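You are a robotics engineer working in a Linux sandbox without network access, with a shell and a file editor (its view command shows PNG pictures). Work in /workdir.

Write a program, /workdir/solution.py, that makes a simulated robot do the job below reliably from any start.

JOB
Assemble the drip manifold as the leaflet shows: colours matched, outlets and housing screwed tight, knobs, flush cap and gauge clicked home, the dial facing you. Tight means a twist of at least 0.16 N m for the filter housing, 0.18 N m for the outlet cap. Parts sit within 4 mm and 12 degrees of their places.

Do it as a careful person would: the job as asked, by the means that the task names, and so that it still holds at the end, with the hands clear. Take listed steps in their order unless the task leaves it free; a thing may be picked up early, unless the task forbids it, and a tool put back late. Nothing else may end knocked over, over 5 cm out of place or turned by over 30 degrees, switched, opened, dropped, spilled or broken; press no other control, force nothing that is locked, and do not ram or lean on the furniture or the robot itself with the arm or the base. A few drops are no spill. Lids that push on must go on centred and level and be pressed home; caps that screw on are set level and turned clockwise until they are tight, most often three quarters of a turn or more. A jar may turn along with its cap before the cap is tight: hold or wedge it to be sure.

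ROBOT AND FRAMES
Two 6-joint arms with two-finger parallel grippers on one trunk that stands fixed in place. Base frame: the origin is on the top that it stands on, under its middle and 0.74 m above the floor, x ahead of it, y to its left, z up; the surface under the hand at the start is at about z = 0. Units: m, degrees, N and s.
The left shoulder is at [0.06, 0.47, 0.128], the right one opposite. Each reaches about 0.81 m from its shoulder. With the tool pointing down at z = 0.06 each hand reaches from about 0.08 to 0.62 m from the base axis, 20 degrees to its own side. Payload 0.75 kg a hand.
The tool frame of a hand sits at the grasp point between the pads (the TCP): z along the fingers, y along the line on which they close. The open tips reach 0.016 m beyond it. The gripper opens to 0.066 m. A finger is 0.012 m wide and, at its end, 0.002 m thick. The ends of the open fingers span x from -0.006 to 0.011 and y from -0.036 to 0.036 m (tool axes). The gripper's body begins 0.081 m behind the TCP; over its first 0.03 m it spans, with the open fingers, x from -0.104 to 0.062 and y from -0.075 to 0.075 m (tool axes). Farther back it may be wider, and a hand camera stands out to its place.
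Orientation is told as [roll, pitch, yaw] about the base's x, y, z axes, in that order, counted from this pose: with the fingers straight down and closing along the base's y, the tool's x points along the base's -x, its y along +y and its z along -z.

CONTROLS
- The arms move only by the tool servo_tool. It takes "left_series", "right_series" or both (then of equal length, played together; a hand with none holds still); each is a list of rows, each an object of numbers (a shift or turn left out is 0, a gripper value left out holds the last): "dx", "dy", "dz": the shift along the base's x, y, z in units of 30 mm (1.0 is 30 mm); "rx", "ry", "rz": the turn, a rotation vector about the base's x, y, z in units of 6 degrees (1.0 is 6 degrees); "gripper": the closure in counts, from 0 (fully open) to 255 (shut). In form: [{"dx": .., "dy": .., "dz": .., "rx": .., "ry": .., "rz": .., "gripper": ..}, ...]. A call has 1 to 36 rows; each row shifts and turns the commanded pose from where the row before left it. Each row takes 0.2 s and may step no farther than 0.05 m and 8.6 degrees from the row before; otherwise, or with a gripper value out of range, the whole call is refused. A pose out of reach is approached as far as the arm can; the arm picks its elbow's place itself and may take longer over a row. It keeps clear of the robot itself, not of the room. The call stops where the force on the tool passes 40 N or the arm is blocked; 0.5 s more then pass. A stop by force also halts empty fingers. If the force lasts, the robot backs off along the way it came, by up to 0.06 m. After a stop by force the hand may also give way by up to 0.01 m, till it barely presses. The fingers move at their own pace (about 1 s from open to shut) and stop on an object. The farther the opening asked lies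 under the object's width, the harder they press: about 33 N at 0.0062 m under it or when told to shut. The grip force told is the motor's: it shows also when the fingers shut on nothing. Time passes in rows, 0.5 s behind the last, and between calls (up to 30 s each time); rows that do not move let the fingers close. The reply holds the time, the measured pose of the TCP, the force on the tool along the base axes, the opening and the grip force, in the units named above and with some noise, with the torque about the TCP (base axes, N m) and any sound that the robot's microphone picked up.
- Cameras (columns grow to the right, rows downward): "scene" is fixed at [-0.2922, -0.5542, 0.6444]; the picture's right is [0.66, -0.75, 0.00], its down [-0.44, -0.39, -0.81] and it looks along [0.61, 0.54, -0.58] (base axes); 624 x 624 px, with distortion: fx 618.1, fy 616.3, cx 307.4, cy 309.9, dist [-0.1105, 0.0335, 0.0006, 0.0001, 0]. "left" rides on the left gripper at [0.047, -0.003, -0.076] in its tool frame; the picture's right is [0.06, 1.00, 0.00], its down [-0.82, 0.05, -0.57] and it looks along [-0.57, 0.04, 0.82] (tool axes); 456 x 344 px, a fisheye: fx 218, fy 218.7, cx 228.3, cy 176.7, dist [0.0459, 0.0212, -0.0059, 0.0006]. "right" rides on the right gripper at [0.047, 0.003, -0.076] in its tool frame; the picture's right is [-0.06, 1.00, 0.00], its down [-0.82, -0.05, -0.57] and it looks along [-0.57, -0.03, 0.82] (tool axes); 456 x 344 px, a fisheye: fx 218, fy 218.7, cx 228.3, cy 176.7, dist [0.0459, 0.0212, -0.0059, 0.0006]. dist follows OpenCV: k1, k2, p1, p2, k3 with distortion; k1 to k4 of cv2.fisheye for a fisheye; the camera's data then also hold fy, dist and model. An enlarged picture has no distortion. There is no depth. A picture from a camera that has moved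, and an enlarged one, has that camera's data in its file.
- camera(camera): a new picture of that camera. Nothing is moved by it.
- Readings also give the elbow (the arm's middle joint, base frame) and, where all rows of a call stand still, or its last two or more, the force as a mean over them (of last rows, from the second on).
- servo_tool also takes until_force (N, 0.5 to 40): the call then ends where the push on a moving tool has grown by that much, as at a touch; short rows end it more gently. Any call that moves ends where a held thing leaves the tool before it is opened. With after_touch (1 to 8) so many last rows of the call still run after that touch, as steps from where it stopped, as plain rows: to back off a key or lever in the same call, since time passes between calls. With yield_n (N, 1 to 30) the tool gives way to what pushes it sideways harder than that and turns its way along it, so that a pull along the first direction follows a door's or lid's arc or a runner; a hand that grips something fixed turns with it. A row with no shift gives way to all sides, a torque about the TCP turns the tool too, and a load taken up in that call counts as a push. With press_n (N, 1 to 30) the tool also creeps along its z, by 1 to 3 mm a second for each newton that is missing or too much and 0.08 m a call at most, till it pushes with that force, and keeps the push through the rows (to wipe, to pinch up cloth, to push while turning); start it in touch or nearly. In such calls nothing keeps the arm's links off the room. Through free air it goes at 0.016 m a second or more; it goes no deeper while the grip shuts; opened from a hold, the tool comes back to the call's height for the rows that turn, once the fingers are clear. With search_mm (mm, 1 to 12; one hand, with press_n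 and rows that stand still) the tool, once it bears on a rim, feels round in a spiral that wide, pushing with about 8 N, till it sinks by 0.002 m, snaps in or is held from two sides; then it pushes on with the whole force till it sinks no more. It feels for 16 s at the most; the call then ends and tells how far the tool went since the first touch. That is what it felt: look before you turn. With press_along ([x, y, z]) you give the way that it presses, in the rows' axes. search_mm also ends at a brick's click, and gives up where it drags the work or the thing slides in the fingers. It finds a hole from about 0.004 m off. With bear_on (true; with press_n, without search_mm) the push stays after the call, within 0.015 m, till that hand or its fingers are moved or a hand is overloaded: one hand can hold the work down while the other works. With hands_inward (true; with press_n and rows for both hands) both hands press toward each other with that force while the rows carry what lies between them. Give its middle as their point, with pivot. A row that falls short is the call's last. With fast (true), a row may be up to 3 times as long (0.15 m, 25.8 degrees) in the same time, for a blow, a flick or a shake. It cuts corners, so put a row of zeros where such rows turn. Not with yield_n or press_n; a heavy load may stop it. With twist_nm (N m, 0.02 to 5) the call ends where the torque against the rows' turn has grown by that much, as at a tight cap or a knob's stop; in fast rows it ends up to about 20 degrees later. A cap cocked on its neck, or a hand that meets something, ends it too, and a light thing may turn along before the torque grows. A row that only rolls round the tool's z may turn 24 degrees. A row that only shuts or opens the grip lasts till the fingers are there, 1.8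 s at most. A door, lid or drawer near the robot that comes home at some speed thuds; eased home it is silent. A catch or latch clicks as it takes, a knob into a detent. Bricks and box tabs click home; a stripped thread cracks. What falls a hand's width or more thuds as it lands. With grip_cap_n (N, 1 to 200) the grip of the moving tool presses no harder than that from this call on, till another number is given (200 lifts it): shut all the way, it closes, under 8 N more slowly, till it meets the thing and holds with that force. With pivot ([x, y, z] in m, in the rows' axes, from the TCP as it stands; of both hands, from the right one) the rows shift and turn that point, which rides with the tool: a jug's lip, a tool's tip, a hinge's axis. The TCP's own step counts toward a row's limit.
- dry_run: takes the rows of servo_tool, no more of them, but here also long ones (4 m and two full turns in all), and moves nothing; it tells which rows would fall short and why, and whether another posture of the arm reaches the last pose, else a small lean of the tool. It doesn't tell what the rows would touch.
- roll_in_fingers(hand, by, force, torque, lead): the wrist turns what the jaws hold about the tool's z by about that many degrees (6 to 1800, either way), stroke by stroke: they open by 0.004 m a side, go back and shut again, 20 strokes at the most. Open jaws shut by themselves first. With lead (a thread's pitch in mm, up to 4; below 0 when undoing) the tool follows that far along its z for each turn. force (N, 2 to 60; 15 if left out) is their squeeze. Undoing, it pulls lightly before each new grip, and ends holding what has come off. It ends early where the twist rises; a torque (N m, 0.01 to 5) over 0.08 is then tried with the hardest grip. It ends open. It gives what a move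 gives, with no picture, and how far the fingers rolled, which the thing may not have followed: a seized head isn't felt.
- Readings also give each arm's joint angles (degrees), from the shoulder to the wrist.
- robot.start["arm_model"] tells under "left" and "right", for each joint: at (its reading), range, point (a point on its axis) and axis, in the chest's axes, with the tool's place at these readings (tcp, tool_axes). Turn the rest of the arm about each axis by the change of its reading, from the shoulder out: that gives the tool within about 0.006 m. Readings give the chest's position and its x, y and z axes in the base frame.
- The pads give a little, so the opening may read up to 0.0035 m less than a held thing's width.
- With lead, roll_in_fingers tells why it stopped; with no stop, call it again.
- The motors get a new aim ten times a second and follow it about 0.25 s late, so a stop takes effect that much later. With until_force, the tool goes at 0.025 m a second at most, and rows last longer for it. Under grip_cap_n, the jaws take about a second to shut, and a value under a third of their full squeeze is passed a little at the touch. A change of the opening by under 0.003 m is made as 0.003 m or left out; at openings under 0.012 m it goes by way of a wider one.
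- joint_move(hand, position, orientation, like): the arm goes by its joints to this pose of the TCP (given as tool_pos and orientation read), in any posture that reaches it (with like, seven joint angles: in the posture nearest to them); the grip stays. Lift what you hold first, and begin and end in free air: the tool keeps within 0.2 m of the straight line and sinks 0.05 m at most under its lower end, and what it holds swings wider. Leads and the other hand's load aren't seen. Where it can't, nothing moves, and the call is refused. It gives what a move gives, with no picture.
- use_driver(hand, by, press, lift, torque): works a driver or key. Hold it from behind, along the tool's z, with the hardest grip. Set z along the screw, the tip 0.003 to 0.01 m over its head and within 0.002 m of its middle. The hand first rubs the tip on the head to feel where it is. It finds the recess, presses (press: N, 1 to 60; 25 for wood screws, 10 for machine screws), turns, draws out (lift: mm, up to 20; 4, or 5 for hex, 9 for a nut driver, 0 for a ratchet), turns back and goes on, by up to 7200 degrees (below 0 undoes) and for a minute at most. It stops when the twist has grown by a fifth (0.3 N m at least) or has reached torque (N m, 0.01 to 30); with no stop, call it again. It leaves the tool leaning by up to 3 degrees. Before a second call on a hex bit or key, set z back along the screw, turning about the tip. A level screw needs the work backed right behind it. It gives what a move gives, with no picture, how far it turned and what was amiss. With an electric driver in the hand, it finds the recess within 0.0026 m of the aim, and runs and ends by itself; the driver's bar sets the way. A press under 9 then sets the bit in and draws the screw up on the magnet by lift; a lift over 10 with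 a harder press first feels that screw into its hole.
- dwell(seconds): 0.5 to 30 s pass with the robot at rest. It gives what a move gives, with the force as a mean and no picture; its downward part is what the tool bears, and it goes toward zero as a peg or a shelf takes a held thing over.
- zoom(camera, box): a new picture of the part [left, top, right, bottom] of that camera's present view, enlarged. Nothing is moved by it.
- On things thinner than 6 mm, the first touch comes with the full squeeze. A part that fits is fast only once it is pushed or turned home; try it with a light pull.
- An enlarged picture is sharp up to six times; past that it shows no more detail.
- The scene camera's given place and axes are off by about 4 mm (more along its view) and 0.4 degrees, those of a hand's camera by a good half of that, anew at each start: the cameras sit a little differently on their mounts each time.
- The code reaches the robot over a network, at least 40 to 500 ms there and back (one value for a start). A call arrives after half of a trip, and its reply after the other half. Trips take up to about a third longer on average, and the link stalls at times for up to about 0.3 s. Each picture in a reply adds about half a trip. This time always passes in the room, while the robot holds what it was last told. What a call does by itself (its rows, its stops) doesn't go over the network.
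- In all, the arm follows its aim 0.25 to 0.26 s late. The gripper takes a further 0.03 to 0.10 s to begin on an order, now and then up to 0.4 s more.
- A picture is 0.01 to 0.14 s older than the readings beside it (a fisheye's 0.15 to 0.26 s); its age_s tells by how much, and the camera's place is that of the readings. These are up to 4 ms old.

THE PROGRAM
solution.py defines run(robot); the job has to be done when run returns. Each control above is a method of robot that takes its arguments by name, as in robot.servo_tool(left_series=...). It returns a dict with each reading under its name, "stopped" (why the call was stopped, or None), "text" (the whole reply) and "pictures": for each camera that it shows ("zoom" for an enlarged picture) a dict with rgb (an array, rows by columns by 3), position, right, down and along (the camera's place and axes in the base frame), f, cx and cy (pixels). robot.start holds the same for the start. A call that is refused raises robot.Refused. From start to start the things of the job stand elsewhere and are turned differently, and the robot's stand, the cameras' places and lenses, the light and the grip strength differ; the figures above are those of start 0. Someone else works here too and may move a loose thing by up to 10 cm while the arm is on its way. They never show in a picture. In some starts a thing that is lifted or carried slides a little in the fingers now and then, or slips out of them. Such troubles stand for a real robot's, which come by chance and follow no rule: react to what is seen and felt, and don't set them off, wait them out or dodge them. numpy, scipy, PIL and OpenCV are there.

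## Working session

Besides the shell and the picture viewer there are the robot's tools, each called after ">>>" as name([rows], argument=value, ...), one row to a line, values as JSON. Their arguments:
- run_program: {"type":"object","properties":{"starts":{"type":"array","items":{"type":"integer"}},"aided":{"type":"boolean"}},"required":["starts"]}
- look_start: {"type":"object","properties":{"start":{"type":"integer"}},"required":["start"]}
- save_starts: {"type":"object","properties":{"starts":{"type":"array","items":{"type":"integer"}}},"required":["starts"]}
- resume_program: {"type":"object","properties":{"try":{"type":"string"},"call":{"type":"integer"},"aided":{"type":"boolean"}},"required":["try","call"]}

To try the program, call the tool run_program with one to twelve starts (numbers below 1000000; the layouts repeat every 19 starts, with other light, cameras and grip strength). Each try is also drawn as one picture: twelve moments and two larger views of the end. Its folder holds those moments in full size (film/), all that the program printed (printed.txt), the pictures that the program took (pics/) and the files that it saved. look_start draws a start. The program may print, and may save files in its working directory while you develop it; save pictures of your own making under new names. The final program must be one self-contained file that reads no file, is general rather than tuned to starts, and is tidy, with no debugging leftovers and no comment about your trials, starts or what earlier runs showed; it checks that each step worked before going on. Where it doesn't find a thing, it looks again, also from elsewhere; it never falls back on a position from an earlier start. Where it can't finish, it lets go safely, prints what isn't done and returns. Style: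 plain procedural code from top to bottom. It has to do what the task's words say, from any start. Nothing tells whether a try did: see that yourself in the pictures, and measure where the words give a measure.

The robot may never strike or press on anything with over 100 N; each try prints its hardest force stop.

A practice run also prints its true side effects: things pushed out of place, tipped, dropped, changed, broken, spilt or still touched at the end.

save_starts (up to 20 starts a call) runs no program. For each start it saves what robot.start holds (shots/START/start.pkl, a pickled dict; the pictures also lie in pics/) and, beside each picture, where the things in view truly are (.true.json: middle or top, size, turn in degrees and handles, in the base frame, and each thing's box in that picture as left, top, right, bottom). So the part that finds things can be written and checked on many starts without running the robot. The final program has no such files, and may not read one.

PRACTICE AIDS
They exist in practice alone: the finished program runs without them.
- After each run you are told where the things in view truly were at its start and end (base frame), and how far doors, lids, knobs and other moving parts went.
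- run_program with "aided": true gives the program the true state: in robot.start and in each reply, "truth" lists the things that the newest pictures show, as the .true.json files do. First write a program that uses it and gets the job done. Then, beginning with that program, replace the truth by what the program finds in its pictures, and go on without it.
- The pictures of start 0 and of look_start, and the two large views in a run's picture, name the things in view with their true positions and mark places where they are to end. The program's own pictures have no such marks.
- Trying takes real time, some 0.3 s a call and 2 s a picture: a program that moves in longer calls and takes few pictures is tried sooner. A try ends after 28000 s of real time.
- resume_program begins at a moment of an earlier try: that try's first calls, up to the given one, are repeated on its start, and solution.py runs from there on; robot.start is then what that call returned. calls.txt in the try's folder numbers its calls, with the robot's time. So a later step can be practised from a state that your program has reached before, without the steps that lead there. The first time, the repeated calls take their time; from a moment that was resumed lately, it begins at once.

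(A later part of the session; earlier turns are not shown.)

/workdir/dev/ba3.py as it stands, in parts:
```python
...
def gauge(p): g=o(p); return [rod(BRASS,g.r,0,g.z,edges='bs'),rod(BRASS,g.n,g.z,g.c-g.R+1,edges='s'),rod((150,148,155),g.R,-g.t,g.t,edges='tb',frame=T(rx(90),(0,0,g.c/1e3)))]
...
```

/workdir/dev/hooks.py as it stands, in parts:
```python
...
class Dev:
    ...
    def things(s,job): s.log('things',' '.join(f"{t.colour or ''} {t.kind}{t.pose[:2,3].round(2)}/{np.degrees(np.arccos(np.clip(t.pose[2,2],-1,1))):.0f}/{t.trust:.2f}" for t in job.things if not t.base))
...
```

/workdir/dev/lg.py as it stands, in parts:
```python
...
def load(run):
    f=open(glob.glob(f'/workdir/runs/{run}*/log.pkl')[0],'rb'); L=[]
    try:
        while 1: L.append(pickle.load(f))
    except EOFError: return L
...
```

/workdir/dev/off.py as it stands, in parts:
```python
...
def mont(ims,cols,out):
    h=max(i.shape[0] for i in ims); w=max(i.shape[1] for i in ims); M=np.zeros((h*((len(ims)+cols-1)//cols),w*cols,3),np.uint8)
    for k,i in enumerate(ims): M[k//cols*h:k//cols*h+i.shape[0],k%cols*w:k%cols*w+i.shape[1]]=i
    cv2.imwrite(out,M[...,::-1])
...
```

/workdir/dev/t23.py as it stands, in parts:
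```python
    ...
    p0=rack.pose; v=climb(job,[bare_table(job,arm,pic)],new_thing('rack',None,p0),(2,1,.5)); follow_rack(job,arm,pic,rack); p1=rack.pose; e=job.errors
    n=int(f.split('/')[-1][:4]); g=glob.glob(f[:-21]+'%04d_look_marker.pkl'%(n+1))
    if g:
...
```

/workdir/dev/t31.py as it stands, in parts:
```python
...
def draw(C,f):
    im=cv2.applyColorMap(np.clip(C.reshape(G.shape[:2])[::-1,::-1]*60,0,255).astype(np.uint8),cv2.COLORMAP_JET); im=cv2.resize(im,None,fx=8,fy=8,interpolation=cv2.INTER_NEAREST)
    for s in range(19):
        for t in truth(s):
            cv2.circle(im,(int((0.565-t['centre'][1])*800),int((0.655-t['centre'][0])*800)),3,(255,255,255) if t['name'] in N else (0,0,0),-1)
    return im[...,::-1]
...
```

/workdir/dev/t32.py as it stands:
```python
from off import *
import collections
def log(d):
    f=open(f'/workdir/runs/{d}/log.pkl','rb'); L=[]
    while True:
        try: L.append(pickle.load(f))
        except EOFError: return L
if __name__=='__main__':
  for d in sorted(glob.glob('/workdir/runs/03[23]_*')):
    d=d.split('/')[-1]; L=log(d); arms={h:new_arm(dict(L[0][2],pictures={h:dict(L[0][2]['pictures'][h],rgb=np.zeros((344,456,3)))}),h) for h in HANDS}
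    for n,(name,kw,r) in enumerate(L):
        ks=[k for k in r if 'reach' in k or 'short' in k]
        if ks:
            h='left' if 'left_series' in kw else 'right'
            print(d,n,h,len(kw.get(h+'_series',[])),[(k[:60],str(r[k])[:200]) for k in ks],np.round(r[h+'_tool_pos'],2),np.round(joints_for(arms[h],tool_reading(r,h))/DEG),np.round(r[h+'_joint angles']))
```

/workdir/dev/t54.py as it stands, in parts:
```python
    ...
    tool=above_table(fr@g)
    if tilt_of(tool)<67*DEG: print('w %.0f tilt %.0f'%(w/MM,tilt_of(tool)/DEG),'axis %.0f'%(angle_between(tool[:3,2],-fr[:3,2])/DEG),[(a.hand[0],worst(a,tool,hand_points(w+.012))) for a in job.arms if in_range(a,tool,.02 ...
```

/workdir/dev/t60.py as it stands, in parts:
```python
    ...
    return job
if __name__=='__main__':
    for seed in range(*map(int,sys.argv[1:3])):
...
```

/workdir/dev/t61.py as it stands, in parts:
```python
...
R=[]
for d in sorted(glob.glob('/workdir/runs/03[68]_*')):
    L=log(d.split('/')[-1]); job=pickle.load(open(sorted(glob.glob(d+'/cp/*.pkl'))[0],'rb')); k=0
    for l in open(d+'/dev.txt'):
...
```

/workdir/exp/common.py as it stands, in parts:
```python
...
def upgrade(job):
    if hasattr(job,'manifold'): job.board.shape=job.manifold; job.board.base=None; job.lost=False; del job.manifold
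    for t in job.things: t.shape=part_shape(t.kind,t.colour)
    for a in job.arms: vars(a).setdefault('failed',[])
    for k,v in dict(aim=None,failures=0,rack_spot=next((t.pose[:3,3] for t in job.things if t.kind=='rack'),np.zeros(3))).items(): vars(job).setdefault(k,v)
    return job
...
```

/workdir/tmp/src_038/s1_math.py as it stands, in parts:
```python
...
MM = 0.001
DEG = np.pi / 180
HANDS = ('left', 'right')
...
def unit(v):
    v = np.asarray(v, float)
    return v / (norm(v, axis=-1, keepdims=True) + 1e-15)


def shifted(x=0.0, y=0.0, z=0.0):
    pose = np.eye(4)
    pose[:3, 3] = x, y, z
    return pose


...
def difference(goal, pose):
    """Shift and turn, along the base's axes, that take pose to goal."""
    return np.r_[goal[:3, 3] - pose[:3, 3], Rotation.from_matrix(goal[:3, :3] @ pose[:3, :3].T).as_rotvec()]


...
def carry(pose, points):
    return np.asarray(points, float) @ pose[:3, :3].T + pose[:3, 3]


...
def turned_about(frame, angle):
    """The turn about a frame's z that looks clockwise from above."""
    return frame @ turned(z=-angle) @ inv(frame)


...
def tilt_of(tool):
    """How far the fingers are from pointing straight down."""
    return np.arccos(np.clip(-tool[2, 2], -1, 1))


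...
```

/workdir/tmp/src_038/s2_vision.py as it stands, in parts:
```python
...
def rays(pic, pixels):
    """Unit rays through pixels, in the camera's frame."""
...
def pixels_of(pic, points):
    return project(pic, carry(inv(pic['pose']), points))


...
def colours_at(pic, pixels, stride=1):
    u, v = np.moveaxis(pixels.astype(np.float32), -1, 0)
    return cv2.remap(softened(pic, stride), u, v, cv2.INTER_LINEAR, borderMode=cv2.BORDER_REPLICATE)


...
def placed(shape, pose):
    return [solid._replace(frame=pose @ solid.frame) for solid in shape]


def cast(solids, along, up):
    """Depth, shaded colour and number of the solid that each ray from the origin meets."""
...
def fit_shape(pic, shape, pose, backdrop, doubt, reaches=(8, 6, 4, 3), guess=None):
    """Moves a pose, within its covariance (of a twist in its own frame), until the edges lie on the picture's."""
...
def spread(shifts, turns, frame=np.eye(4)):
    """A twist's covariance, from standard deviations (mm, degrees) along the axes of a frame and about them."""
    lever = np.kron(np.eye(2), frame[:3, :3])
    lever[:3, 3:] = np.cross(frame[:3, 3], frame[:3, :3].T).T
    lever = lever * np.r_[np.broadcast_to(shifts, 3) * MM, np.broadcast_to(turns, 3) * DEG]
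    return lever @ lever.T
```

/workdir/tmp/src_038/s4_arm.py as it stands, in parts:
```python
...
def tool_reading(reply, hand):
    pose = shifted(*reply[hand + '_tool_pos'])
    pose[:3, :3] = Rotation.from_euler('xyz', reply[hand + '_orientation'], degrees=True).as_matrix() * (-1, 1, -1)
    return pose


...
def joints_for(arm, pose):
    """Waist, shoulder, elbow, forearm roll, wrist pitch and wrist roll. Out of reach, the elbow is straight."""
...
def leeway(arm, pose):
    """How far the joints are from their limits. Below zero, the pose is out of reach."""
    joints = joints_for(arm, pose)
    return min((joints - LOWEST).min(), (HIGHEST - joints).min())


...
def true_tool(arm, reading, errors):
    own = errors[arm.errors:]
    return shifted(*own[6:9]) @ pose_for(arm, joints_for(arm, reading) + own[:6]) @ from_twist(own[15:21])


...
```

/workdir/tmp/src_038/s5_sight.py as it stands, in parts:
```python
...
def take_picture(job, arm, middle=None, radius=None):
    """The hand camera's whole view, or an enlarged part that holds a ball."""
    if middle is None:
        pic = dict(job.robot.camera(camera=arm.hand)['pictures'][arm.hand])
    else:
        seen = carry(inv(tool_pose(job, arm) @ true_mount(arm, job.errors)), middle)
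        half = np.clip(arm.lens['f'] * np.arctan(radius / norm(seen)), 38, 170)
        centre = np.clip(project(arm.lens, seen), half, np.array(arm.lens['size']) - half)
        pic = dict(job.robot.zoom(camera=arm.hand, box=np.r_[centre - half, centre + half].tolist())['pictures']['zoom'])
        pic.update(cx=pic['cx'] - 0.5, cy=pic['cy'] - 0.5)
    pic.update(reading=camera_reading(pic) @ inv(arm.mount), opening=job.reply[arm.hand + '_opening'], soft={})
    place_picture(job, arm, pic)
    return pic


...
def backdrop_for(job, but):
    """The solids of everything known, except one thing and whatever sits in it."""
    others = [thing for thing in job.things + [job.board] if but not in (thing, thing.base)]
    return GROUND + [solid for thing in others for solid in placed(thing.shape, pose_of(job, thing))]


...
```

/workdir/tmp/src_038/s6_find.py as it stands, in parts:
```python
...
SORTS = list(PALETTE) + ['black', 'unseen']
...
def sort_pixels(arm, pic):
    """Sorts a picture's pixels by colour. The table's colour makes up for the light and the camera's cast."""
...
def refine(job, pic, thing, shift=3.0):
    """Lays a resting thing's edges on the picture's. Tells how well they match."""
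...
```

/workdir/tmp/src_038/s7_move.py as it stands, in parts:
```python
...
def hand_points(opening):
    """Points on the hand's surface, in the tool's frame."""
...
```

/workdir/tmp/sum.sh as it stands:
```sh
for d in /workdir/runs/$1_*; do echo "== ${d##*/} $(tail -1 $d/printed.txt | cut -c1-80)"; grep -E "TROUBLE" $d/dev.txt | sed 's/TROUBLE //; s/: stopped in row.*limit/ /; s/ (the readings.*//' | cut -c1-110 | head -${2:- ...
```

View /workdir/tmp/m.png

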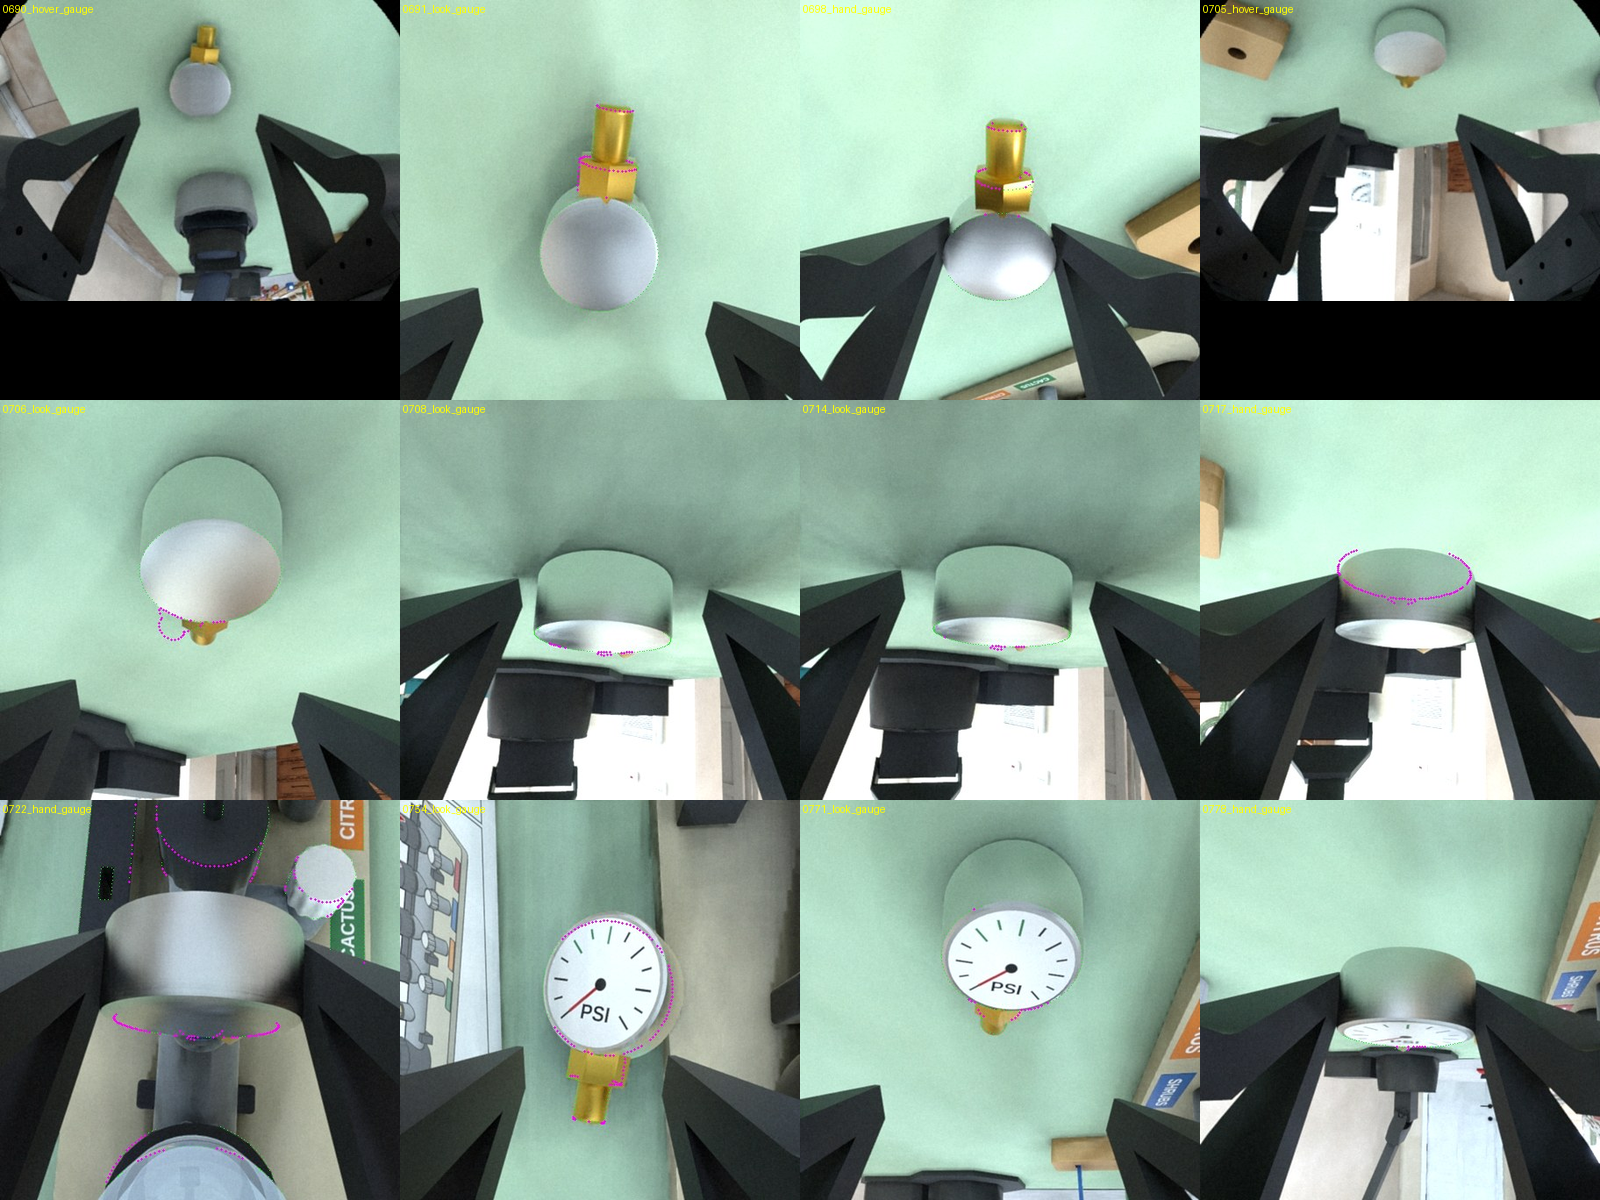

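```bash
cd /workdir; cat > dev/t62.py <<'E'
from off import *
def stem_turn(pic, gauge):
    """The turn of a lying gauge about its case that lays its stem on the brass in a picture."""
    brass = rays(pic, np.argwhere(pic['sorts'][::3, ::3] == SORTS.index('brass'))[:, ::-1] * 3)
    case, angles = shifted(*carry(gauge.pose, (0, 0, 0.045))), np.arange(-40, 41, 2) * DEG
    hits = [np.isin(cast(placed(gauge.shape, inv(pic['pose']) @ turned_about(case, angle) @ gauge.pose), brass, np.zeros(3))[2],
                    (0, 1)).sum() for angle in angles] * np.exp(-(angles / 2) ** 2)
    weights = np.maximum(hits - 0.8 * max(hits), 0)
    return angles @ weights / (weights.sum() + 5), max(hits)
def dial(pic, gauge):
    grid = np.mgrid[0.01:1, -0.013:0.013:0.0005, 0.032:0.058:0.0005].reshape(3, -1).T
    face = colours_at(pic, pixels_of(pic, carry(gauge.pose, grid))[None])[0, :, 1].reshape(52, -1)
    return (face < 0.6 * cv2.morphologyEx(face, cv2.MORPH_CLOSE, np.ones((13, 13)))).mean()
if __name__=='__main__':
  ims=[]
  for f in sorted(glob.glob('/workdir/runs/03[3-8]_*/cases/*look_gauge.pkl')):
    n=int(os.path.basename(f)[:4])
    if not os.path.exists(f.replace('%04d_look'%n,'%04d_hover'%(n-1))): continue
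    job,arm,pic,kw=case(f); g=job.things[kw['i']]
    if g.base: continue
    m=refine(job,pic,g,3); sort_pixels(arm,pic); p0=g.pose
    a,h=stem_turn(pic,g); g.pose=turned_about(shifted(*carry(g.pose,(0,0,.045))),a)@g.pose
    pic.pop('_ovs',0); m2=refine(job,pic,g,1); 
    print(f.split('/')[3],n,'tilt %.0f'%(tilt_of(pic['tool'])/DEG),'match %.2f %.2f'%(m,m2),'turn %.1f'%(a/DEG),'after %.1f'%(-difference(g.pose,p0)[5]/DEG),'hits',round(h),'dial %.3f'%dial(pic,g),flush=True)
    if abs(a)>3*DEG or tilt_of(pic['tool'])>35*DEG: 
        im=DEV.draw(pic); cv2.putText(im,'%s %d'%(f.split('/')[3],n),(3,14),0,.5,(255,255,0)); ims.append(cv2.resize(im,(300,300)))
  mont(ims[-30:],6,'/workdir/tmp/m.png')
E
cd dev; timeout 550 python t62.py
```

```text
033_start22 712 tilt 38 match 0.90 0.90 turn -0.1 after -0.0 hits 344 dial 0.000
033_start29 748 tilt 44 match 0.00 0.00 turn 0.0 after -0.0 hits 0 dial 0.000
033_start29 753 tilt 44 match 0.00 0.00 turn 0.0 after -0.0 hits 0 dial 0.000
033_start29 784 tilt 45 match 0.90 0.90 turn -1.1 after -0.1 hits 61 dial 0.000
033_start29 815 tilt 45 match 0.97 0.97 turn 3.1 after 0.2 hits 34 dial 0.000
033_start31 694 tilt 0 match 0.86 0.87 turn -0.5 after -0.0 hits 436 dial 0.000
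033_start31 709 tilt 45 match 0.00 0.00 turn 0.0 after -0.0 hits 0 dial 0.000
033_start31 714 tilt 45 match 0.90 0.91 turn -1.7 after -0.2 hits 7 dial 0.000
033_start31 725 tilt 45 match 0.97 0.97 turn 3.9 after 0.2 hits 11 dial 0.000
033_start32 766 tilt 1 match 0.92 0.92 turn 1.3 after 0.0 hits 162 dial 0.000
033_start32 783 tilt 45 match 0.97 0.96 turn 1.8 after 0.0 hits 18 dial 0.000
036_start33 704 tilt 0 match 0.76 0.78 turn -0.1 after -0.0 hits 490 dial 0.000
036_start33 721 tilt 38 match 0.96 0.96 turn -3.1 after -0.1 hits 13 dial 0.000
036_start34 781 tilt 45 match 0.96 0.96 turn 3.1 after 0.2 hits 18 dial 0.000
036_start36 711 tilt 45 match 0.97 0.97 turn -2.6 after -0.1 hits 19 dial 0.000
036_start37 731 tilt 0 match 0.92 0.92 turn 0.1 after -0.0 hits 242 dial 0.000
036_start37 746 tilt 0 match 0.93 0.93 turn 0.0 after 0.0 hits 240 dial 0.000
036_start37 761 tilt 0 match 0.92 0.92 turn -0.2 after -0.0 hits 239 dial 0.000
036_start37 776 tilt 0 match 0.92 0.91 turn -0.1 after 0.0 hits 249 dial 0.000
036_start37 791 tilt 0 match 0.92 0.93 turn -0.1 after -0.0 hits 246 dial 0.000
036_start37 806 tilt 0 match 0.91 0.91 turn -0.1 after -0.0 hits 239 dial 0.000
036_start37 821 tilt 1 match 0.93 0.93 turn -0.2 after 0.0 hits 247 dial 0.000
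036_start37 836 tilt 1 match 0.92 0.92 turn 0.1 after 0.0 hits 248 dial 0.000
036_start37 851 tilt 0 match 0.94 0.94 turn -0.1 after -0.0 hits 247 dial 0.000
036_start37 866 tilt 0 match 0.93 0.93 turn 0.2 after 0.0 hits 236 dial 0.000
036_start37 881 tilt 0 match 0.92 0.93 turn -0.0 after 0.0 hits 247 dial 0.000
036_start37 896 tilt 0 match 0.92 0.92 turn -0.1 after 0.0 hits 245 dial 0.000
036_start37 911 tilt 0 match 0.92 0.92 turn -0.1 after 0.0 hits 243 dial 0.000
036_start37 926 tilt 0 match 0.94 0.94 turn -0.2 after -0.0 hits 248 dial 0.000
036_start37 941 tilt 0 match 0.94 0.94 turn 0.0 after 0.0 hits 252 dial 0.000
036_start37 956 tilt 0 match 0.94 0.94 turn 0.0 after -0.0 hits 240 dial 0.000
036_start39 670 tilt 45 match 0.85 0.83 turn 2.1 after 0.1 hits 34 dial 0.000
036_start40 682 tilt 37 match 0.95 0.95 turn -0.1 after -0.0 hits 90 dial 0.000
036_start42 728 tilt 0 match 0.82 0.83 turn -0.8 after 0.0 hits 344 dial 0.000
036_start42 743 tilt 46 match 0.96 0.96 turn -2.8 after -0.1 hits 19 dial 0.000
036_start43 739 tilt 45 match 0.96 0.96 turn 2.6 after 0.0 hits 40 dial 0.000
036_start44 637 tilt 0 match 0.92 0.92 turn 0.0 after -0.0 hits 247 dial 0.000
036_start44 652 tilt 45 match 0.98 0.98 turn -2.3 after -0.1 hits 30 dial 0.000
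036_start50 683 tilt 0 match 0.87 0.86 turn -0.2 after -0.0 hits 474 dial 0.000
036_start50 699 tilt 37 match 0.87 0.87 turn -0.1 after 0.0 hits 342 dial 0.000
038_start41 735 tilt 45 match 0.96 0.96 turn 1.4 after 0.0 hits 49 dial 0.000
038_start45 685 tilt 30 match 0.94 0.94 turn 0.3 after -0.0 hits 100 dial 0.000
038_start45 744 tilt 29 match 0.91 0.90 turn 0.6 after 0.0 hits 109 dial 0.000
038_start46 691 tilt 7 match 0.74 0.74 turn -0.3 after 0.0 hits 493 dial 0.000
038_start46 706 tilt 45 match 0.70 0.96 turn -15.8 after -17.6 hits 26 dial 0.000
038_start46 754 tilt 30 match 0.40 0.40 turn -0.7 after 0.1 hits 379 dial 0.073
038_start46 771 tilt 45 match 0.84 0.85 turn 1.8 after 0.0 hits 43 dial 0.067
038_start47 692 tilt 30 match 0.93 0.94 turn 0.1 after 0.0 hits 115 dial 0.000
038_start48 710 tilt 45 match 0.91 0.91 turn -3.0 after -0.1 hits 37 dial 0.000
038_start49 715 tilt 45 match 0.96 0.96 turn -1.4 after -0.2 hits 55 dial 0.000
038_start49 725 tilt 45 match 0.01 0.01 turn 0.0 after -0.0 hits 0 dial 0.001
038_start49 732 tilt 1 match 0.90 0.90 turn 0.0 after -0.0 hits 220 dial 0.000
038_start49 747 tilt 45 match 0.92 0.92 turn 2.2 after 0.1 hits 27 dial 0.000
038_start52 742 tilt 0 match 0.84 0.84 turn -0.3 after -0.0 hits 390 dial 0.000
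038_start52 757 tilt 45 match 0.97 0.97 turn 2.5 after 0.0 hits 4 dial 0.000
038_start56 719 tilt 0 match 0.91 0.90 turn 0.2 after -0.0 hits 201 dial 0.000
038_start56 736 tilt 44 match 0.97 0.97 turn 1.6 after 0.1 hits 37 dial 0.000
038_start57 659 tilt 0 match 0.86 0.88 turn -0.1 after -0.0 hits 225 dial 0.000
038_start57 674 tilt 44 match 0.93 0.94 turn 2.0 after 0.1 hits 43 dial 0.000
038_start57 683 tilt 38 match 0.95 0.95 turn 1.5 after 0.1 hits 60 dial 0.000
038_start57 692 tilt 0 match 0.90 0.90 turn 1.7 after -0.0 hits 150 dial 0.000
038_start57 707 tilt 45 match 0.97 0.98 turn 0.4 after 0.1 hits 21 dial 0.000
038_start62 679 tilt 45 match 0.95 0.95 turn 2.2 after 0.0 hits 34 dial 0.000
```

```bash
cd /workdir; cat > dev/t63.py <<'E'
from t62 import *
def multi(job,pic,g):
    refine(job,pic,g,3); p=g.pose; case=shifted(*carry(p,(0,0,.045))); doubt=spread(1,(.7,.7,6),inv(p)@case)
    fit=max((fit_shape(pic,g.shape,turned_about(case,a*DEG)@p,backdrop_for(job,g),doubt,(12,8,5,3)) for a in range(-30,31,10)),key=lambda f:f.count*f.match)
    g.pose=fit.pose; return fit.match
rng=np.random.default_rng(0)
for f in sorted(glob.glob('/workdir/runs/03[3-8]_*/cases/*look_gauge.pkl')):
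    n=int(os.path.basename(f)[:4])
    if not os.path.exists(f.replace('%04d_look'%n,'%04d_hover'%(n-1))) or 'start37' in f and n>740: continue
    job,arm,pic,kw=case(f); g=job.things[kw['i']]
    if g.base: continue
    m=refine(job,pic,g,3); sort_pixels(arm,pic); p0=g.pose
    if m<.3: continue
    out=[]
    for e in (-25,-14,0,16,27):
        C=shifted(*carry(p0,(0,0,.045))); g.pose=turned_about(C,e*DEG)@p0; t=time.time()
        multi(job,pic,g); a1=-difference(g.pose,p0)[5]/DEG; t=time.time()-t
        g.pose=turned_about(C,e*DEG)@p0; refine(job,pic,g,3); a,h=stem_turn(pic,g); g.pose=turned_about(shifted(*carry(g.pose,(0,0,.045))),a)@g.pose; refine(job,pic,g,1)
        out.append((a1,-difference(g.pose,p0)[5]/DEG))
    print(f.split('/')[3],n,'tilt %.0f'%(tilt_of(pic['tool'])/DEG),np.array(out)[:,0].round(1),np.array(out)[:,1].round(1),'%.2f'%t,flush=True)
E
cd dev; timeout 550 python t63.py
```

```text
033_start22 712 tilt 38 [-0.  0. -0. -0. -0.] [-0. -0. -0.  0.  0.] 0.18
033_start29 784 tilt 45 [-0.1 -0.1 -0.3  0.   0. ] [-0.2 -0.2 -0.2 -0.  -0. ] 0.15
033_start29 815 tilt 45 [ 0.1  0.1 -0.   0.2  0.2] [-0.1  0.   0.2  0.3  0.4] 0.15
033_start31 694 tilt 0 [-0. -0. -0. -0. -0.] [-0. -0. -0. -0.  0.] 0.15
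033_start31 714 tilt 45 [-0.2 -0.4  0.4  0.4 -0.1] [-8.2 -0.4 -0.2  0.5  0.6] 0.16
033_start31 725 tilt 45 [-0.1 -0.1 -0.   0.   0. ] [-0.2 -0.   0.2  0.3  7.2] 0.16
033_start32 766 tilt 1 [-0. -0. -0. -0.  0.] [-0.  0.  0.  0.  0.] 0.15
033_start32 783 tilt 45 [-0.2 -0.3 -0.3 -0.1 -0.2] [-0.3 -0.1  0.   0.1  0.3] 0.16
036_start33 704 tilt 0 [-0.  -0.  -0.1  0.  -0. ] [-0.1 -0.1 -0.  -0.  -0. ] 0.18
036_start33 721 tilt 38 [-0.   0.1  0.  -0.1 -0. ] [-7.8 -0.1 -0.1  0.   0.1] 0.16
036_start34 781 tilt 45 [-0.  -0.  -0.2  0.3  0.1] [-0.3 -0.2  0.1  0.2  0.7] 0.15
036_start36 711 tilt 45 [-0.1  0.1  0.   0.  -0. ] [-0.5 -0.3 -0.1  0.2  0.3] 0.14
036_start37 731 tilt 0 [-0.  -0.  -0.  -0.  -0.1] [-0. -0. -0. -0.  0.] 0.15
036_start39 670 tilt 45 [0.2 0.3 0.1 0.2 0.1] [0.1 0.1 0.1 0.2 0.2] 0.14
036_start40 682 tilt 37 [ 0.1  0.1 -0.  -0.  -0. ] [-0.1 -0.1 -0.   0.   0.1] 0.15
036_start42 728 tilt 0 [0. 0. 0. 0. 0.] [-0.  0.  0.  0.  0.] 0.16
036_start42 743 tilt 46 [-0.1 -0.2  0.3 -0.  -0.1] [-0.5 -0.3 -0.2  0.1  0.2] 0.16
036_start43 739 tilt 45 [-0.1 -0.1 -0.1 -0.1 -0.1] [-0.1 -0.  -0.   0.1  0.1] 0.15
036_start44 637 tilt 0 [-0.  -0.  -0.1 -0.  -0.2] [-0. -0. -0.  0.  0.] 0.16
036_start44 652 tilt 45 [-0.1 -0.2 -0.  -0.  -0.1] [-0.3 -0.2 -0.1  0.   0.1] 0.17
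036_start50 683 tilt 0 [-0. -0. -0.  0.  0.] [-0. -0. -0.  0.  0.] 0.17
036_start50 699 tilt 37 [ 0.  0.  0.  0. -0.] [0. 0. 0. 0. 0.] 0.17
038_start41 735 tilt 45 [-0.   0.1 -0.2 -0.   0.1] [-0.   0.   0.   0.1  0.2] 0.15
038_start45 685 tilt 30 [-0.1  0.  -0.  -0.1 -0.1] [-0.1 -0.1 -0.   0.   0.1] 0.17
038_start45 744 tilt 29 [-0.  -0.1  0.1 -0.   0.1] [-0.  -0.   0.   0.   0.1] 0.16
038_start46 691 tilt 7 [-0. -0. -0. -0.  0.] [-0. -0. -0.  0.  0.] 0.15
038_start46 706 tilt 45 [-17.7 -17.7 -17.7 -17.6   0.8] [-17.7 -17.7 -17.6 -17.5   7.4] 0.17
038_start46 754 tilt 30 [-0.1 -0.  -0.   0.7 -0.1] [0.1 0.1 0.1 0.5 0. ] 0.18
038_start46 771 tilt 45 [-0.1  1.   0.   0.   0.1] [-0.1  1.1  0.   0.1  0.1] 0.17
038_start47 692 tilt 30 [-0.  -0.  -0.1  0.   0. ] [-0.  -0.   0.   0.1  0.1] 0.15
038_start48 710 tilt 45 [-0.  -0.   0.1  0.   0.1] [-0.2 -0.1 -0.1 -0.1 -0. ] 0.17
038_start49 715 tilt 45 [-0.3 -0.3 -0.1 -0.1 -0.3] [-0.6 -0.5 -0.2 -0.   0. ] 0.15
038_start49 732 tilt 1 [-0.  -0.  -0.  -0.  -0.1] [-0. -0. -0. -0. -0.] 0.17
038_start49 747 tilt 45 [-0.1 -0.1 -0.1  0.1  0.1] [-0.1  0.   0.1  0.2  0.3] 0.16
038_start52 742 tilt 0 [-0. -0. -0.  0.  0.] [-0. -0. -0. -0. -0.] 0.16
038_start52 757 tilt 45 [-0.1 -0.  -0.   0.1  0.1] [-8.4 -0.1 -0.   0.1  7.5] 0.15
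038_start56 719 tilt 0 [ 0. -0. -0. -0. -0.] [-0. -0. -0. -0. -0.] 0.17
038_start56 736 tilt 44 [-0.1 -0.3 -0.4 -0.4 -0.1] [-0.2  0.1  0.2  0.3  0.4] 0.17
038_start57 659 tilt 0 [-0.1 -0.1 -0.1 -0.1 -0.1] [-0.1 -0.1 -0.1 -0.1 -0.1] 0.16
038_start57 674 tilt 44 [ 0.2 -0.1 -0.1 -0.   0. ] [-0.   0.   0.1  0.1  0.2] 0.16
038_start57 683 tilt 38 [-0.  -0.   0.   0.2  0. ] [0.  0.  0.1 0.1 0.2] 0.16
038_start57 692 tilt 0 [-0.  -0.1 -0.1 -0.1 -0.1] [-0. -0.  0.  0.  0.] 0.18
038_start57 707 tilt 45 [-0.   0.1 -0.1 -0.1  0.1] [-0.1  0.1  0.1  0.2  0.4] 0.17
038_start62 679 tilt 45 [ 0.1 -0.1 -0.  -0.1 -0. ] [-0.1 -0.   0.   0.1  0.2] 0.15
```

```bash
cd /workdir; bash tmp/sum.sh 038 6; grep -n -B6 -A6 "robot's body" runs/038_start46/dev.txt | cut -c1-220 | head -40;  grep -n -B6 -A6 "robot's body" runs/038_start49/dev.txt | cut -c1-220 | head -40
```

```text
== 038_start41 The manifold is assembled.
== 038_start45 The manifold is assembled.
#730 the gauge would not go in
== 038_start46 The manifold is assembled.
#645 the fingers did not get hold of the flush cap
#653 the left hand cannot get there
#661 the left hand cannot get there
#739 the fingers did not get hold of the gauge
#747 the fingers did not get hold of the gauge
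== 038_start47 The manifold is assembled.
#588 the housing is not where it was
== 038_start48 The manifold is assembled.
== 038_start49 The manifold is assembled.
#153 what was taken for the insert does not look like it
#348 the right hand cannot get there
#524 the right hand cannot get there
#716 the left hand met something  at 44 N
#720 the gauge is not where it was
#725 what was taken for the gauge does not look like it
== 038_start51 Not done: cap, cap, cap, cap, screen, housing, flush cap, gauge, green marker, o
#60 what was taken for the knob does not look like it
#340 the cap left the fingers
#387 the cap would not go in
#444 the cap would not go in
#502 the cap would not go in
#559 the cap would not go in
== 038_start52 The manifold is assembled.
== 038_start54 Not done: housing, flush cap, gauge, green marker, orange marker, blue marker, r
#628 the left hand met something  at 54 N
#636 the left hand met something  at 60 N
#644 the left hand met something  at 65 N
#652 the left hand met something  at 49 N
#660 the left hand met something  at 60 N
#664 there is no way to take the housing
== 038_start56 The manifold is assembled.
== 038_start57 The manifold is assembled.
#676 what was taken for the gauge does not look like it
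#685 what was taken for the gauge does not look like it
== 038_start62 The manifold is assembled.
521-#645 CHECKPOINT trouble t 1540 cpu 65
522-#649 board left match 0.65 83 surprise 0.36 move [ 0.13 -0.32  0.24] [-0.04 -0.01 -0.01]
523-#649 things  rack[ 0.33 -0.23]/0/1.75  stand[0.22 0.24]/0/0.99  flush cap[0.17 0.37]/1/0.88  gauge[0.01 0.2 ]/90/1.13  cap[ 0.35 -0.19]/0/0.46
524-#649 TAKE None flush cap left [0.17 0.37 0.  ] cost 11.71 tilts 6.71 7.50 room 2.20 t 1349.70
525-#652 look 0.81 likeness 0.93 1.00
526-#652 miss [  2.51  -1.81 -59.16] [-0.06 -0.6   0.06]
527:#653    reply: None | heard None ["row 1 (row 1: the arm would meet the robot's body; short by 0.006 m and 0.0 degrees)"]
528-#653 TROUBLE the left hand cannot get there
529-#653 CHECKPOINT trouble t 1551 cpu 66
530-#657 board left match 0.61 63 surprise 0.17 move [0.15 0.08 0.04] [-0.01 -0.    0.01]
531-#657 things  rack[ 0.33 -0.23]/0/1.75  stand[0.22 0.24]/0/0.99  flush cap[0.17 0.37]/1/0.87  gauge[0.01 0.2 ]/90/1.13  cap[ 0.35 -0.19]/0/0.46
532-#657 TAKE None flush cap left [0.17 0.37 0.  ] cost 12.51 tilts 1.21 0.00 room 2.30 t 1360.70
533-#660 look 0.80 likeness 0.92 1.00
534-#660 miss [  1.88   3.74 -57.02] [-0.84 -0.84  0.42]
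535:#661    reply: None | heard None ["row 7 (row 7: the arm would meet the robot's body; short by 0.004 m and 0.0 degrees)"]
536-#661 TROUBLE the left hand cannot get there
537-#661 CHECKPOINT trouble t 1562 cpu 68
538-#665 board left match 0.54 44 surprise 0.18 move [-0.05 -0.15  0.09] [-0.02  0.   -0.01]
539-#665 things  rack[ 0.33 -0.23]/0/1.75  stand[0.22 0.24]/0/0.99  flush cap[0.17 0.37]/1/0.86  gauge[0.01 0.2 ]/90/1.13  cap[ 0.35 -0.19]/0/0.46
540-#665 TAKE None flush cap left [0.17 0.37 0.  ] cost 13.46 tilts 13.70 15.00 room 2.13 t 1373.40
541-#668 look 0.83 likeness 0.97 1.00
277-#342 board left match 0.72 440 surprise 1.54 move [1.36 1.16 0.55] [ 0.03 -0.04  0.22]
278-#342 check 0.69 106 [-0.07 -0.4   0.05 -0.01 -0.07  0.  ]
279-#343 CHECKPOINT STEP 9 cap t 809 cpu 54
280-#343 TAKE None cap right [ 0.15 -0.36 -0.  ] cost 1.37 tilts 0.00 0.00 room 9.45 t 729.70
281-#347 look 0.63 likeness 0.95 1.00
282-#347 miss [  7.44  -4.09 -58.18] [ 0.22 -0.23 -0.31]
283:#348    reply: None | heard None ["row 6 (row 6: the arm would meet the robot's body; short by 0.005 m and 0.0 degrees)"]
284-#348 TROUBLE the right hand cannot get there
285-#348 CHECKPOINT trouble t 819 cpu 55
286-#350 TAKE None cap right [ 0.25 -0.17 -0.  ] cost 1.23 tilts 0.00 0.00 room 9.45 t 745.10
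287-#353 look 0.61 likeness 0.93 1.00
288-#353 miss [  2.09   3.6  -57.66] [ 0.37 -0.31  0.12]
289-#355 look 0.61 likeness 0.89 1.00
--
415-#515 things  rack[ 0.35 -0.37]/0/1.73  gauge[0.25 0.24]/90/0.98  stand[0.22 0.2 ]/0/1.03  housing[0.37 0.39]/96/1.07  screen[0.31 0.33]/0/1.01  flush cap[ 0.16 -0.07]/0/1.01  cap[ 0.15 -0.36]/0/0.54  gauge[0.36 0.56]
416-#518 board right match 0.92 203 surprise 1.53 move [-0.53  1.12  0.42] [0.14 0.07 0.02]
417-#518 things  rack[ 0.35 -0.37]/0/1.73  gauge[0.25 0.24]/90/0.98  stand[0.22 0.2 ]/0/1.03  housing[0.37 0.39]/96/1.07  screen[0.31 0.33]/0/1.01  flush cap[ 0.16 -0.07]/0/1.01  cap[ 0.15 -0.36]/0/0.54  gauge[0.36 0.56]
418-#520 board right match 0.95 73 surprise 2.00 move [0.69 1.06 1.97] [ 0.22 -0.1  -0.03]
419-#520 things  rack[ 0.35 -0.37]/0/1.73  gauge[0.25 0.24]/90/0.98  stand[0.22 0.2 ]/0/1.03  housing[0.37 0.39]/96/1.07  screen[0.31 0.33]/0/1.01  flush cap[ 0.16 -0.07]/0/1.01  cap[ 0.15 -0.36]/0/0.90  gauge[0.36 0.56]
420-#520 TAKE None cap right [ 0.15 -0.36 -0.  ] cost 2.49 tilts 7.51 7.50 room 9.45 t 1179.30
421:#521    reply: None | heard None ["row 13 (row 13: the arm would meet the robot's body; short by 0.02 m and 0.0 degrees)"]
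422-#523 look 0.73 likeness 0.95 1.00
423-#523 miss [  2.38   0.94 -78.21] [-0.07 -0.69  0.57]
424:#524    reply: None | heard None ["row 1 (row 1: the arm would meet the robot's body; short by 0.024 m and 1.0 degrees)"]
425-#524 TROUBLE the right hand cannot get there
426-#524 CHECKPOINT trouble t 1278 cpu 70
427-#528 board right match 0.72 55 surprise 0.76 move [-0.17  0.57  0.47] [ 0.08 -0.01  0.03]
428-#528 things  rack[ 0.35 -0.37]/0/1.73  gauge[0.25 0.24]/90/0.98  stand[0.22 0.2 ]/0/1.03  housing[0.37 0.39]/96/1.07  screen[0.31 0.33]/0/1.01  flush cap[ 0.16 -0.07]/0/1.01  cap[ 0.15 -0.36]/0/1.01  gauge[0.36 0.56]
429-#528 TAKE None cap right [ 0.15 -0.36  0.  ] cost 3.79 tilts 7.56 7.50 room 9.45 t 1192.00
430-#531 look 0.73 likeness 0.95 1.00
```

```bash
cd /workdir; sed -n 505,560p runs/038_start46/dev.txt | cut -c1-200 | grep -v things; sed -n 430,445p runs/038_start49/dev.txt | cut -c1-200 | grep -v things; cat > dev/t64.py <<'E'
from off import *
from t32 import log
for d in sorted(glob.glob('/workdir/runs/03[68]_*')):
    L=log(d.split('/')[-1]); job=pickle.load(open(sorted(glob.glob(d+'/cp/*.pkl'),key=os.path.getmtime)[-1],'rb')); J=upgrade(SimpleNamespace(**job))
    for n,(name,kw,r) in enumerate(L):
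        if "robot's body" in r.get('text',''):
            h='left' if 'left_series' in kw else 'right'; arm=J.arms[HANDS.index(h)]; T=tool_reading(r,h); P=carry(T,hand_points(r[h+'_opening']))-np.r_[arm.shoulder[:2],0]; R=norm(P[:,:2],axis=1)
            true=true_tool(arm,T,J.errors); out=unit((T[:3,3]-arm.shoulder)*(1,1,0))
            print(d[-11:],n,h,[v[-48:] for k,v in r.items() if 'out of reach' in k],'tcp r %.0f z %.0f'%(norm((T[:3,3]-arm.shoulder)[:2])/MM,T[2,3]/MM),'q',np.round(joints_for(arm,T)/DEG),'delta %.1f %.1f'%((true[:3,3]-T[:3,3])@out/MM,(true[2,3]-T[2,3])/MM))
            print('     min r below', [(z,int(R[P[:,2]<z*MM].min(initial=9)/MM)) for z in (60,77,90,110,127,160,200,260)])
E
cd dev; python t64.py
```

```text
#632    reply: stopped in row 36 (left hand): the torque grew by the amount asked; the commanded pose is now the measured one | heard None []
#632 stroke 286.91 total 1076.26 [ 0.44  0.33 -0.19] stopped in row 36 (left hand): the torque grew by the amount t 1323.00 F [-3.4  3.5 -2.1] T [-0.26 -0.23 -0.34] open 44.40 32.50
#633 tightened t 1325.50 F [ 5.5  -5.39  1.27] T [-0.04 -0.18  0.99] open 44.40 32.60
#636 board left match 0.77 172 surprise 1.23 move [ 0.26 -0.19  0.16] [-0.09  0.06  0.34]
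#636 check 0.77 92 [-0.07  0.    0.11 -0.08  0.35  0.  ]
#637 CHECKPOINT STEP 14 flush cap t 1527 cpu 63
#637 TAKE None flush cap left [0.17 0.37 0.  ] cost 10.49 tilts 0.00 0.00 room 2.30 t 1329.70
#640 look 0.75 likeness 0.91 1.00
#640 miss [ -0.02   3.14 -57.36] [-0.25 -0.46 -0.27]
#642 look 0.70 likeness 0.91 1.00
#642 miss [ 3.25 -4.03  1.01] [-0.6  -0.49 -0.12]
#644 look 0.72 likeness 0.90 1.00
#644 miss [-0.83 -0.16  1.16] [-0.41 -0.46 -0.13]
#645    reply: stopped in row 1 (left hand): the force on the tool passed its limit at 40 N (the readings are from after the stop); the commanded pose is now the measured one | heard None []
#645 shut t 1344.20 F [-4.14 -0.36 25.24] T [ 0.21  0.01 -0.08] open 28.70 0.10
#645 TROUBLE the fingers did not get hold of the flush cap
#645 CHECKPOINT trouble t 1540 cpu 65
#649 board left match 0.65 83 surprise 0.36 move [ 0.13 -0.32  0.24] [-0.04 -0.01 -0.01]
#649 TAKE None flush cap left [0.17 0.37 0.  ] cost 11.71 tilts 6.71 7.50 room 2.20 t 1349.70
#652 look 0.81 likeness 0.93 1.00
#652 miss [  2.51  -1.81 -59.16] [-0.06 -0.6   0.06]
#653    reply: None | heard None ["row 1 (row 1: the arm would meet the robot's body; short by 0.006 m and 0.0 degrees)"]
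#653 TROUBLE the left hand cannot get there
#653 CHECKPOINT trouble t 1551 cpu 66
#657 board left match 0.61 63 surprise 0.17 move [0.15 0.08 0.04] [-0.01 -0.    0.01]
#657 TAKE None flush cap left [0.17 0.37 0.  ] cost 12.51 tilts 1.21 0.00 room 2.30 t 1360.70
#660 look 0.80 likeness 0.92 1.00
#660 miss [  1.88   3.74 -57.02] [-0.84 -0.84  0.42]
#661    reply: None | heard None ["row 7 (row 7: the arm would meet the robot's body; short by 0.004 m and 0.0 degrees)"]
#661 TROUBLE the left hand cannot get there
#661 CHECKPOINT trouble t 1562 cpu 68
#665 board left match 0.54 44 surprise 0.18 move [-0.05 -0.15  0.09] [-0.02  0.   -0.01]
#665 TAKE None flush cap left [0.17 0.37 0.  ] cost 13.46 tilts 13.70 15.00 room 2.13 t 1373.40
#668 look 0.83 likeness 0.97 1.00
#668 miss [  6.34   0.46 -57.63] [-0.86 -0.5  -0.04]
#670 look 0.75 likeness 0.97 1.00
#670 miss [-0.   -2.7  -1.59] [-0.2  -0.11  0.05]
#672 look 0.80 likeness 0.98 1.00
#672 miss [-0.83  0.9   1.83] [ 0.12  0.21 -0.01]
#673 shut t 1386.10 F [-1.29  0.52  4.79] T [ 0.06  0.02 -0.05] open 21.00 33.00
#675 in hand [ 0.41  0.73 -1.58  0.03 -0.23  0.14] match 0.74 48
#676 CHECKPOINT over flush cap t 1586 cpu 71
#677 board left match 0.69 269 surprise 1.20 move [-0.55 -0.28  0.26] [-0.04  0.03 -0.24]
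#679 board left match 0.85 172 surprise 2.04 move [0.76 0.59 0.13] [-0.02 -0.02 -0.06]
#679 in hand [ 0.04  0.82 -0.55  0.03 -0.26  0.14] match 0.80 33
#679 line up [ 0.03  1.88 -0.36]
#680 line up [0.77 1.14 6.84]
#681 line up [-0.62 -0.99  3.48]
#682 dip [ 0.   -0.17  4.59] aim 6.90 t 1402.50 F [-5.6  3.7  0.1] T [-0.08 -0.01  0.05] open 21.00 33.30
#683 dip [0.19 0.06 0.9 ] aim 2.90 t 1403.50 F [-3.   2.4  1.8] T [-0.04  0.06  0.02] open 21.00 33.10
#683 sunk [0.19 0.06 0.9 ] t 1403.50 F [-3.   2.4  1.8] T [-0.04  0.06  0.02] open 21.00 33.10
#684    reply: None | heard snap []
#684 pressed 20 snap t 1406.60 F [ 3.53 -1.4  21.97] T [ 0.22  0.22 -0.04] open 20.90 32.60
#531 look 0.73 likeness 0.95 1.00
#531 miss [  1.77   2.61 -58.21] [ 0.65 -0.42 -0.04]
#533 look 0.56 likeness 0.95 1.00
#533 miss [ 2.63 -0.4   1.99] [ 0.45 -0.2  -0.02]
#535 look 0.59 likeness 0.96 1.00
#535 miss [1.09 0.49 0.13] [-0.08 -0.29 -0.07]
#536 shut t 1207.30 F [-0.4   0.06  9.36] T [-0.28  0.19 -0.04] open 34.50 28.60
#538 in hand [-0.94  0.35  0.29  0.31 -0.09  0.11] match 0.57 64
#539 CHECKPOINT over cap t 1303 cpu 72
#540 board right match 0.82 316 surprise 0.86 move [0.09 0.46 0.38] [ 0.04 -0.03 -0.02]
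#542 board right match 0.68 147 surprise 1.32 move [0.29 0.15 0.47] [-0.05  0.04 -0.01]
#542 in hand [-2.98  0.16  2.52  0.3  -0.11  0.1 ] match 0.55 69
#542 line up [ 1.56 -1.37  3.98]
#543 line up [-0.61 -0.47  4.19]
#544 dip [-1.28 -0.5  15.63] aim 15.70 t 1221.30 F [ 1.2 -0.7  7.8] T [-0.2   0.25  0.03] open 34.50 28.70
#545 dip [-1.29 -0.54 14.92] aim 11.70 t 1222.60 F [ 0.  -1.1  8.2] T [-0.03 -0.04  0.03] open 34.50 28.90
036_start43 248 left [" robot's body; short by 0.005 m and 0.0 degrees)"] tcp r 163 z 43 q [-88. -14. 142.   1.  53.  34.] delta -1.0 1.9
     min r below [(60, 130), (77, 122), (90, 115), (110, 115), (127, 108), (160, 108), (200, 108), (260, 108)]
038_start46 653 left [" robot's body; short by 0.006 m and 0.0 degrees)"] tcp r 143 z 54 q [-36. -14. 139.  -3.  63. -23.] delta 3.7 1.8
     min r below [(60, 122), (77, 118), (90, 117), (110, 112), (127, 112), (160, 93), (200, 93), (260, 93)]
038_start46 661 left [" robot's body; short by 0.004 m and 0.0 degrees)"] tcp r 140 z 34 q [-39. -18. 146.  -1.  52.   3.] delta 3.7 2.3
     min r below [(60, 125), (77, 122), (90, 120), (110, 78), (127, 78), (160, 78), (200, 78), (260, 78)]
038_start49 348 right [" robot's body; short by 0.005 m and 0.0 degrees)"] tcp r 133 z 44 q [ 50. -20. 145.  -3.  57.  -9.] delta 6.8 3.5
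     min r below [(60, 116), (77, 113), (90, 110), (110, 110), (127, 73), (160, 73), (200, 73), (260, 73)]
038_start49 521 right ["e robot's body; short by 0.02 m and 0.0 degrees)"] tcp r 135 z 99 q [ 47. -20. 134.   0.  76.  18.] delta 6.8 3.3
     min r below [(60, 9000), (77, 9000), (90, 119), (110, 117), (127, 116), (160, 115), (200, 85), (260, 85)]
038_start49 524 right [" robot's body; short by 0.024 m and 1.0 degrees)"] tcp r 135 z 98 q [ 47. -20. 134.   0.  76.  18.] delta 6.8 3.3
     min r below [(60, 9000), (77, 9000), (90, 118), (110, 117), (127, 116), (160, 114), (200, 85), (260, 85)]
038_start54 657 left [" robot's body; short by 0.005 m and 0.0 degrees)"] tcp r 154 z 94 q [ -1. -14. 133. -19.  76. -54.] delta 3.3 2.1
     min r below [(60, 9000), (77, 138), (90, 135), (110, 130), (127, 118), (160, 110), (200, 85), (260, 85)]
```

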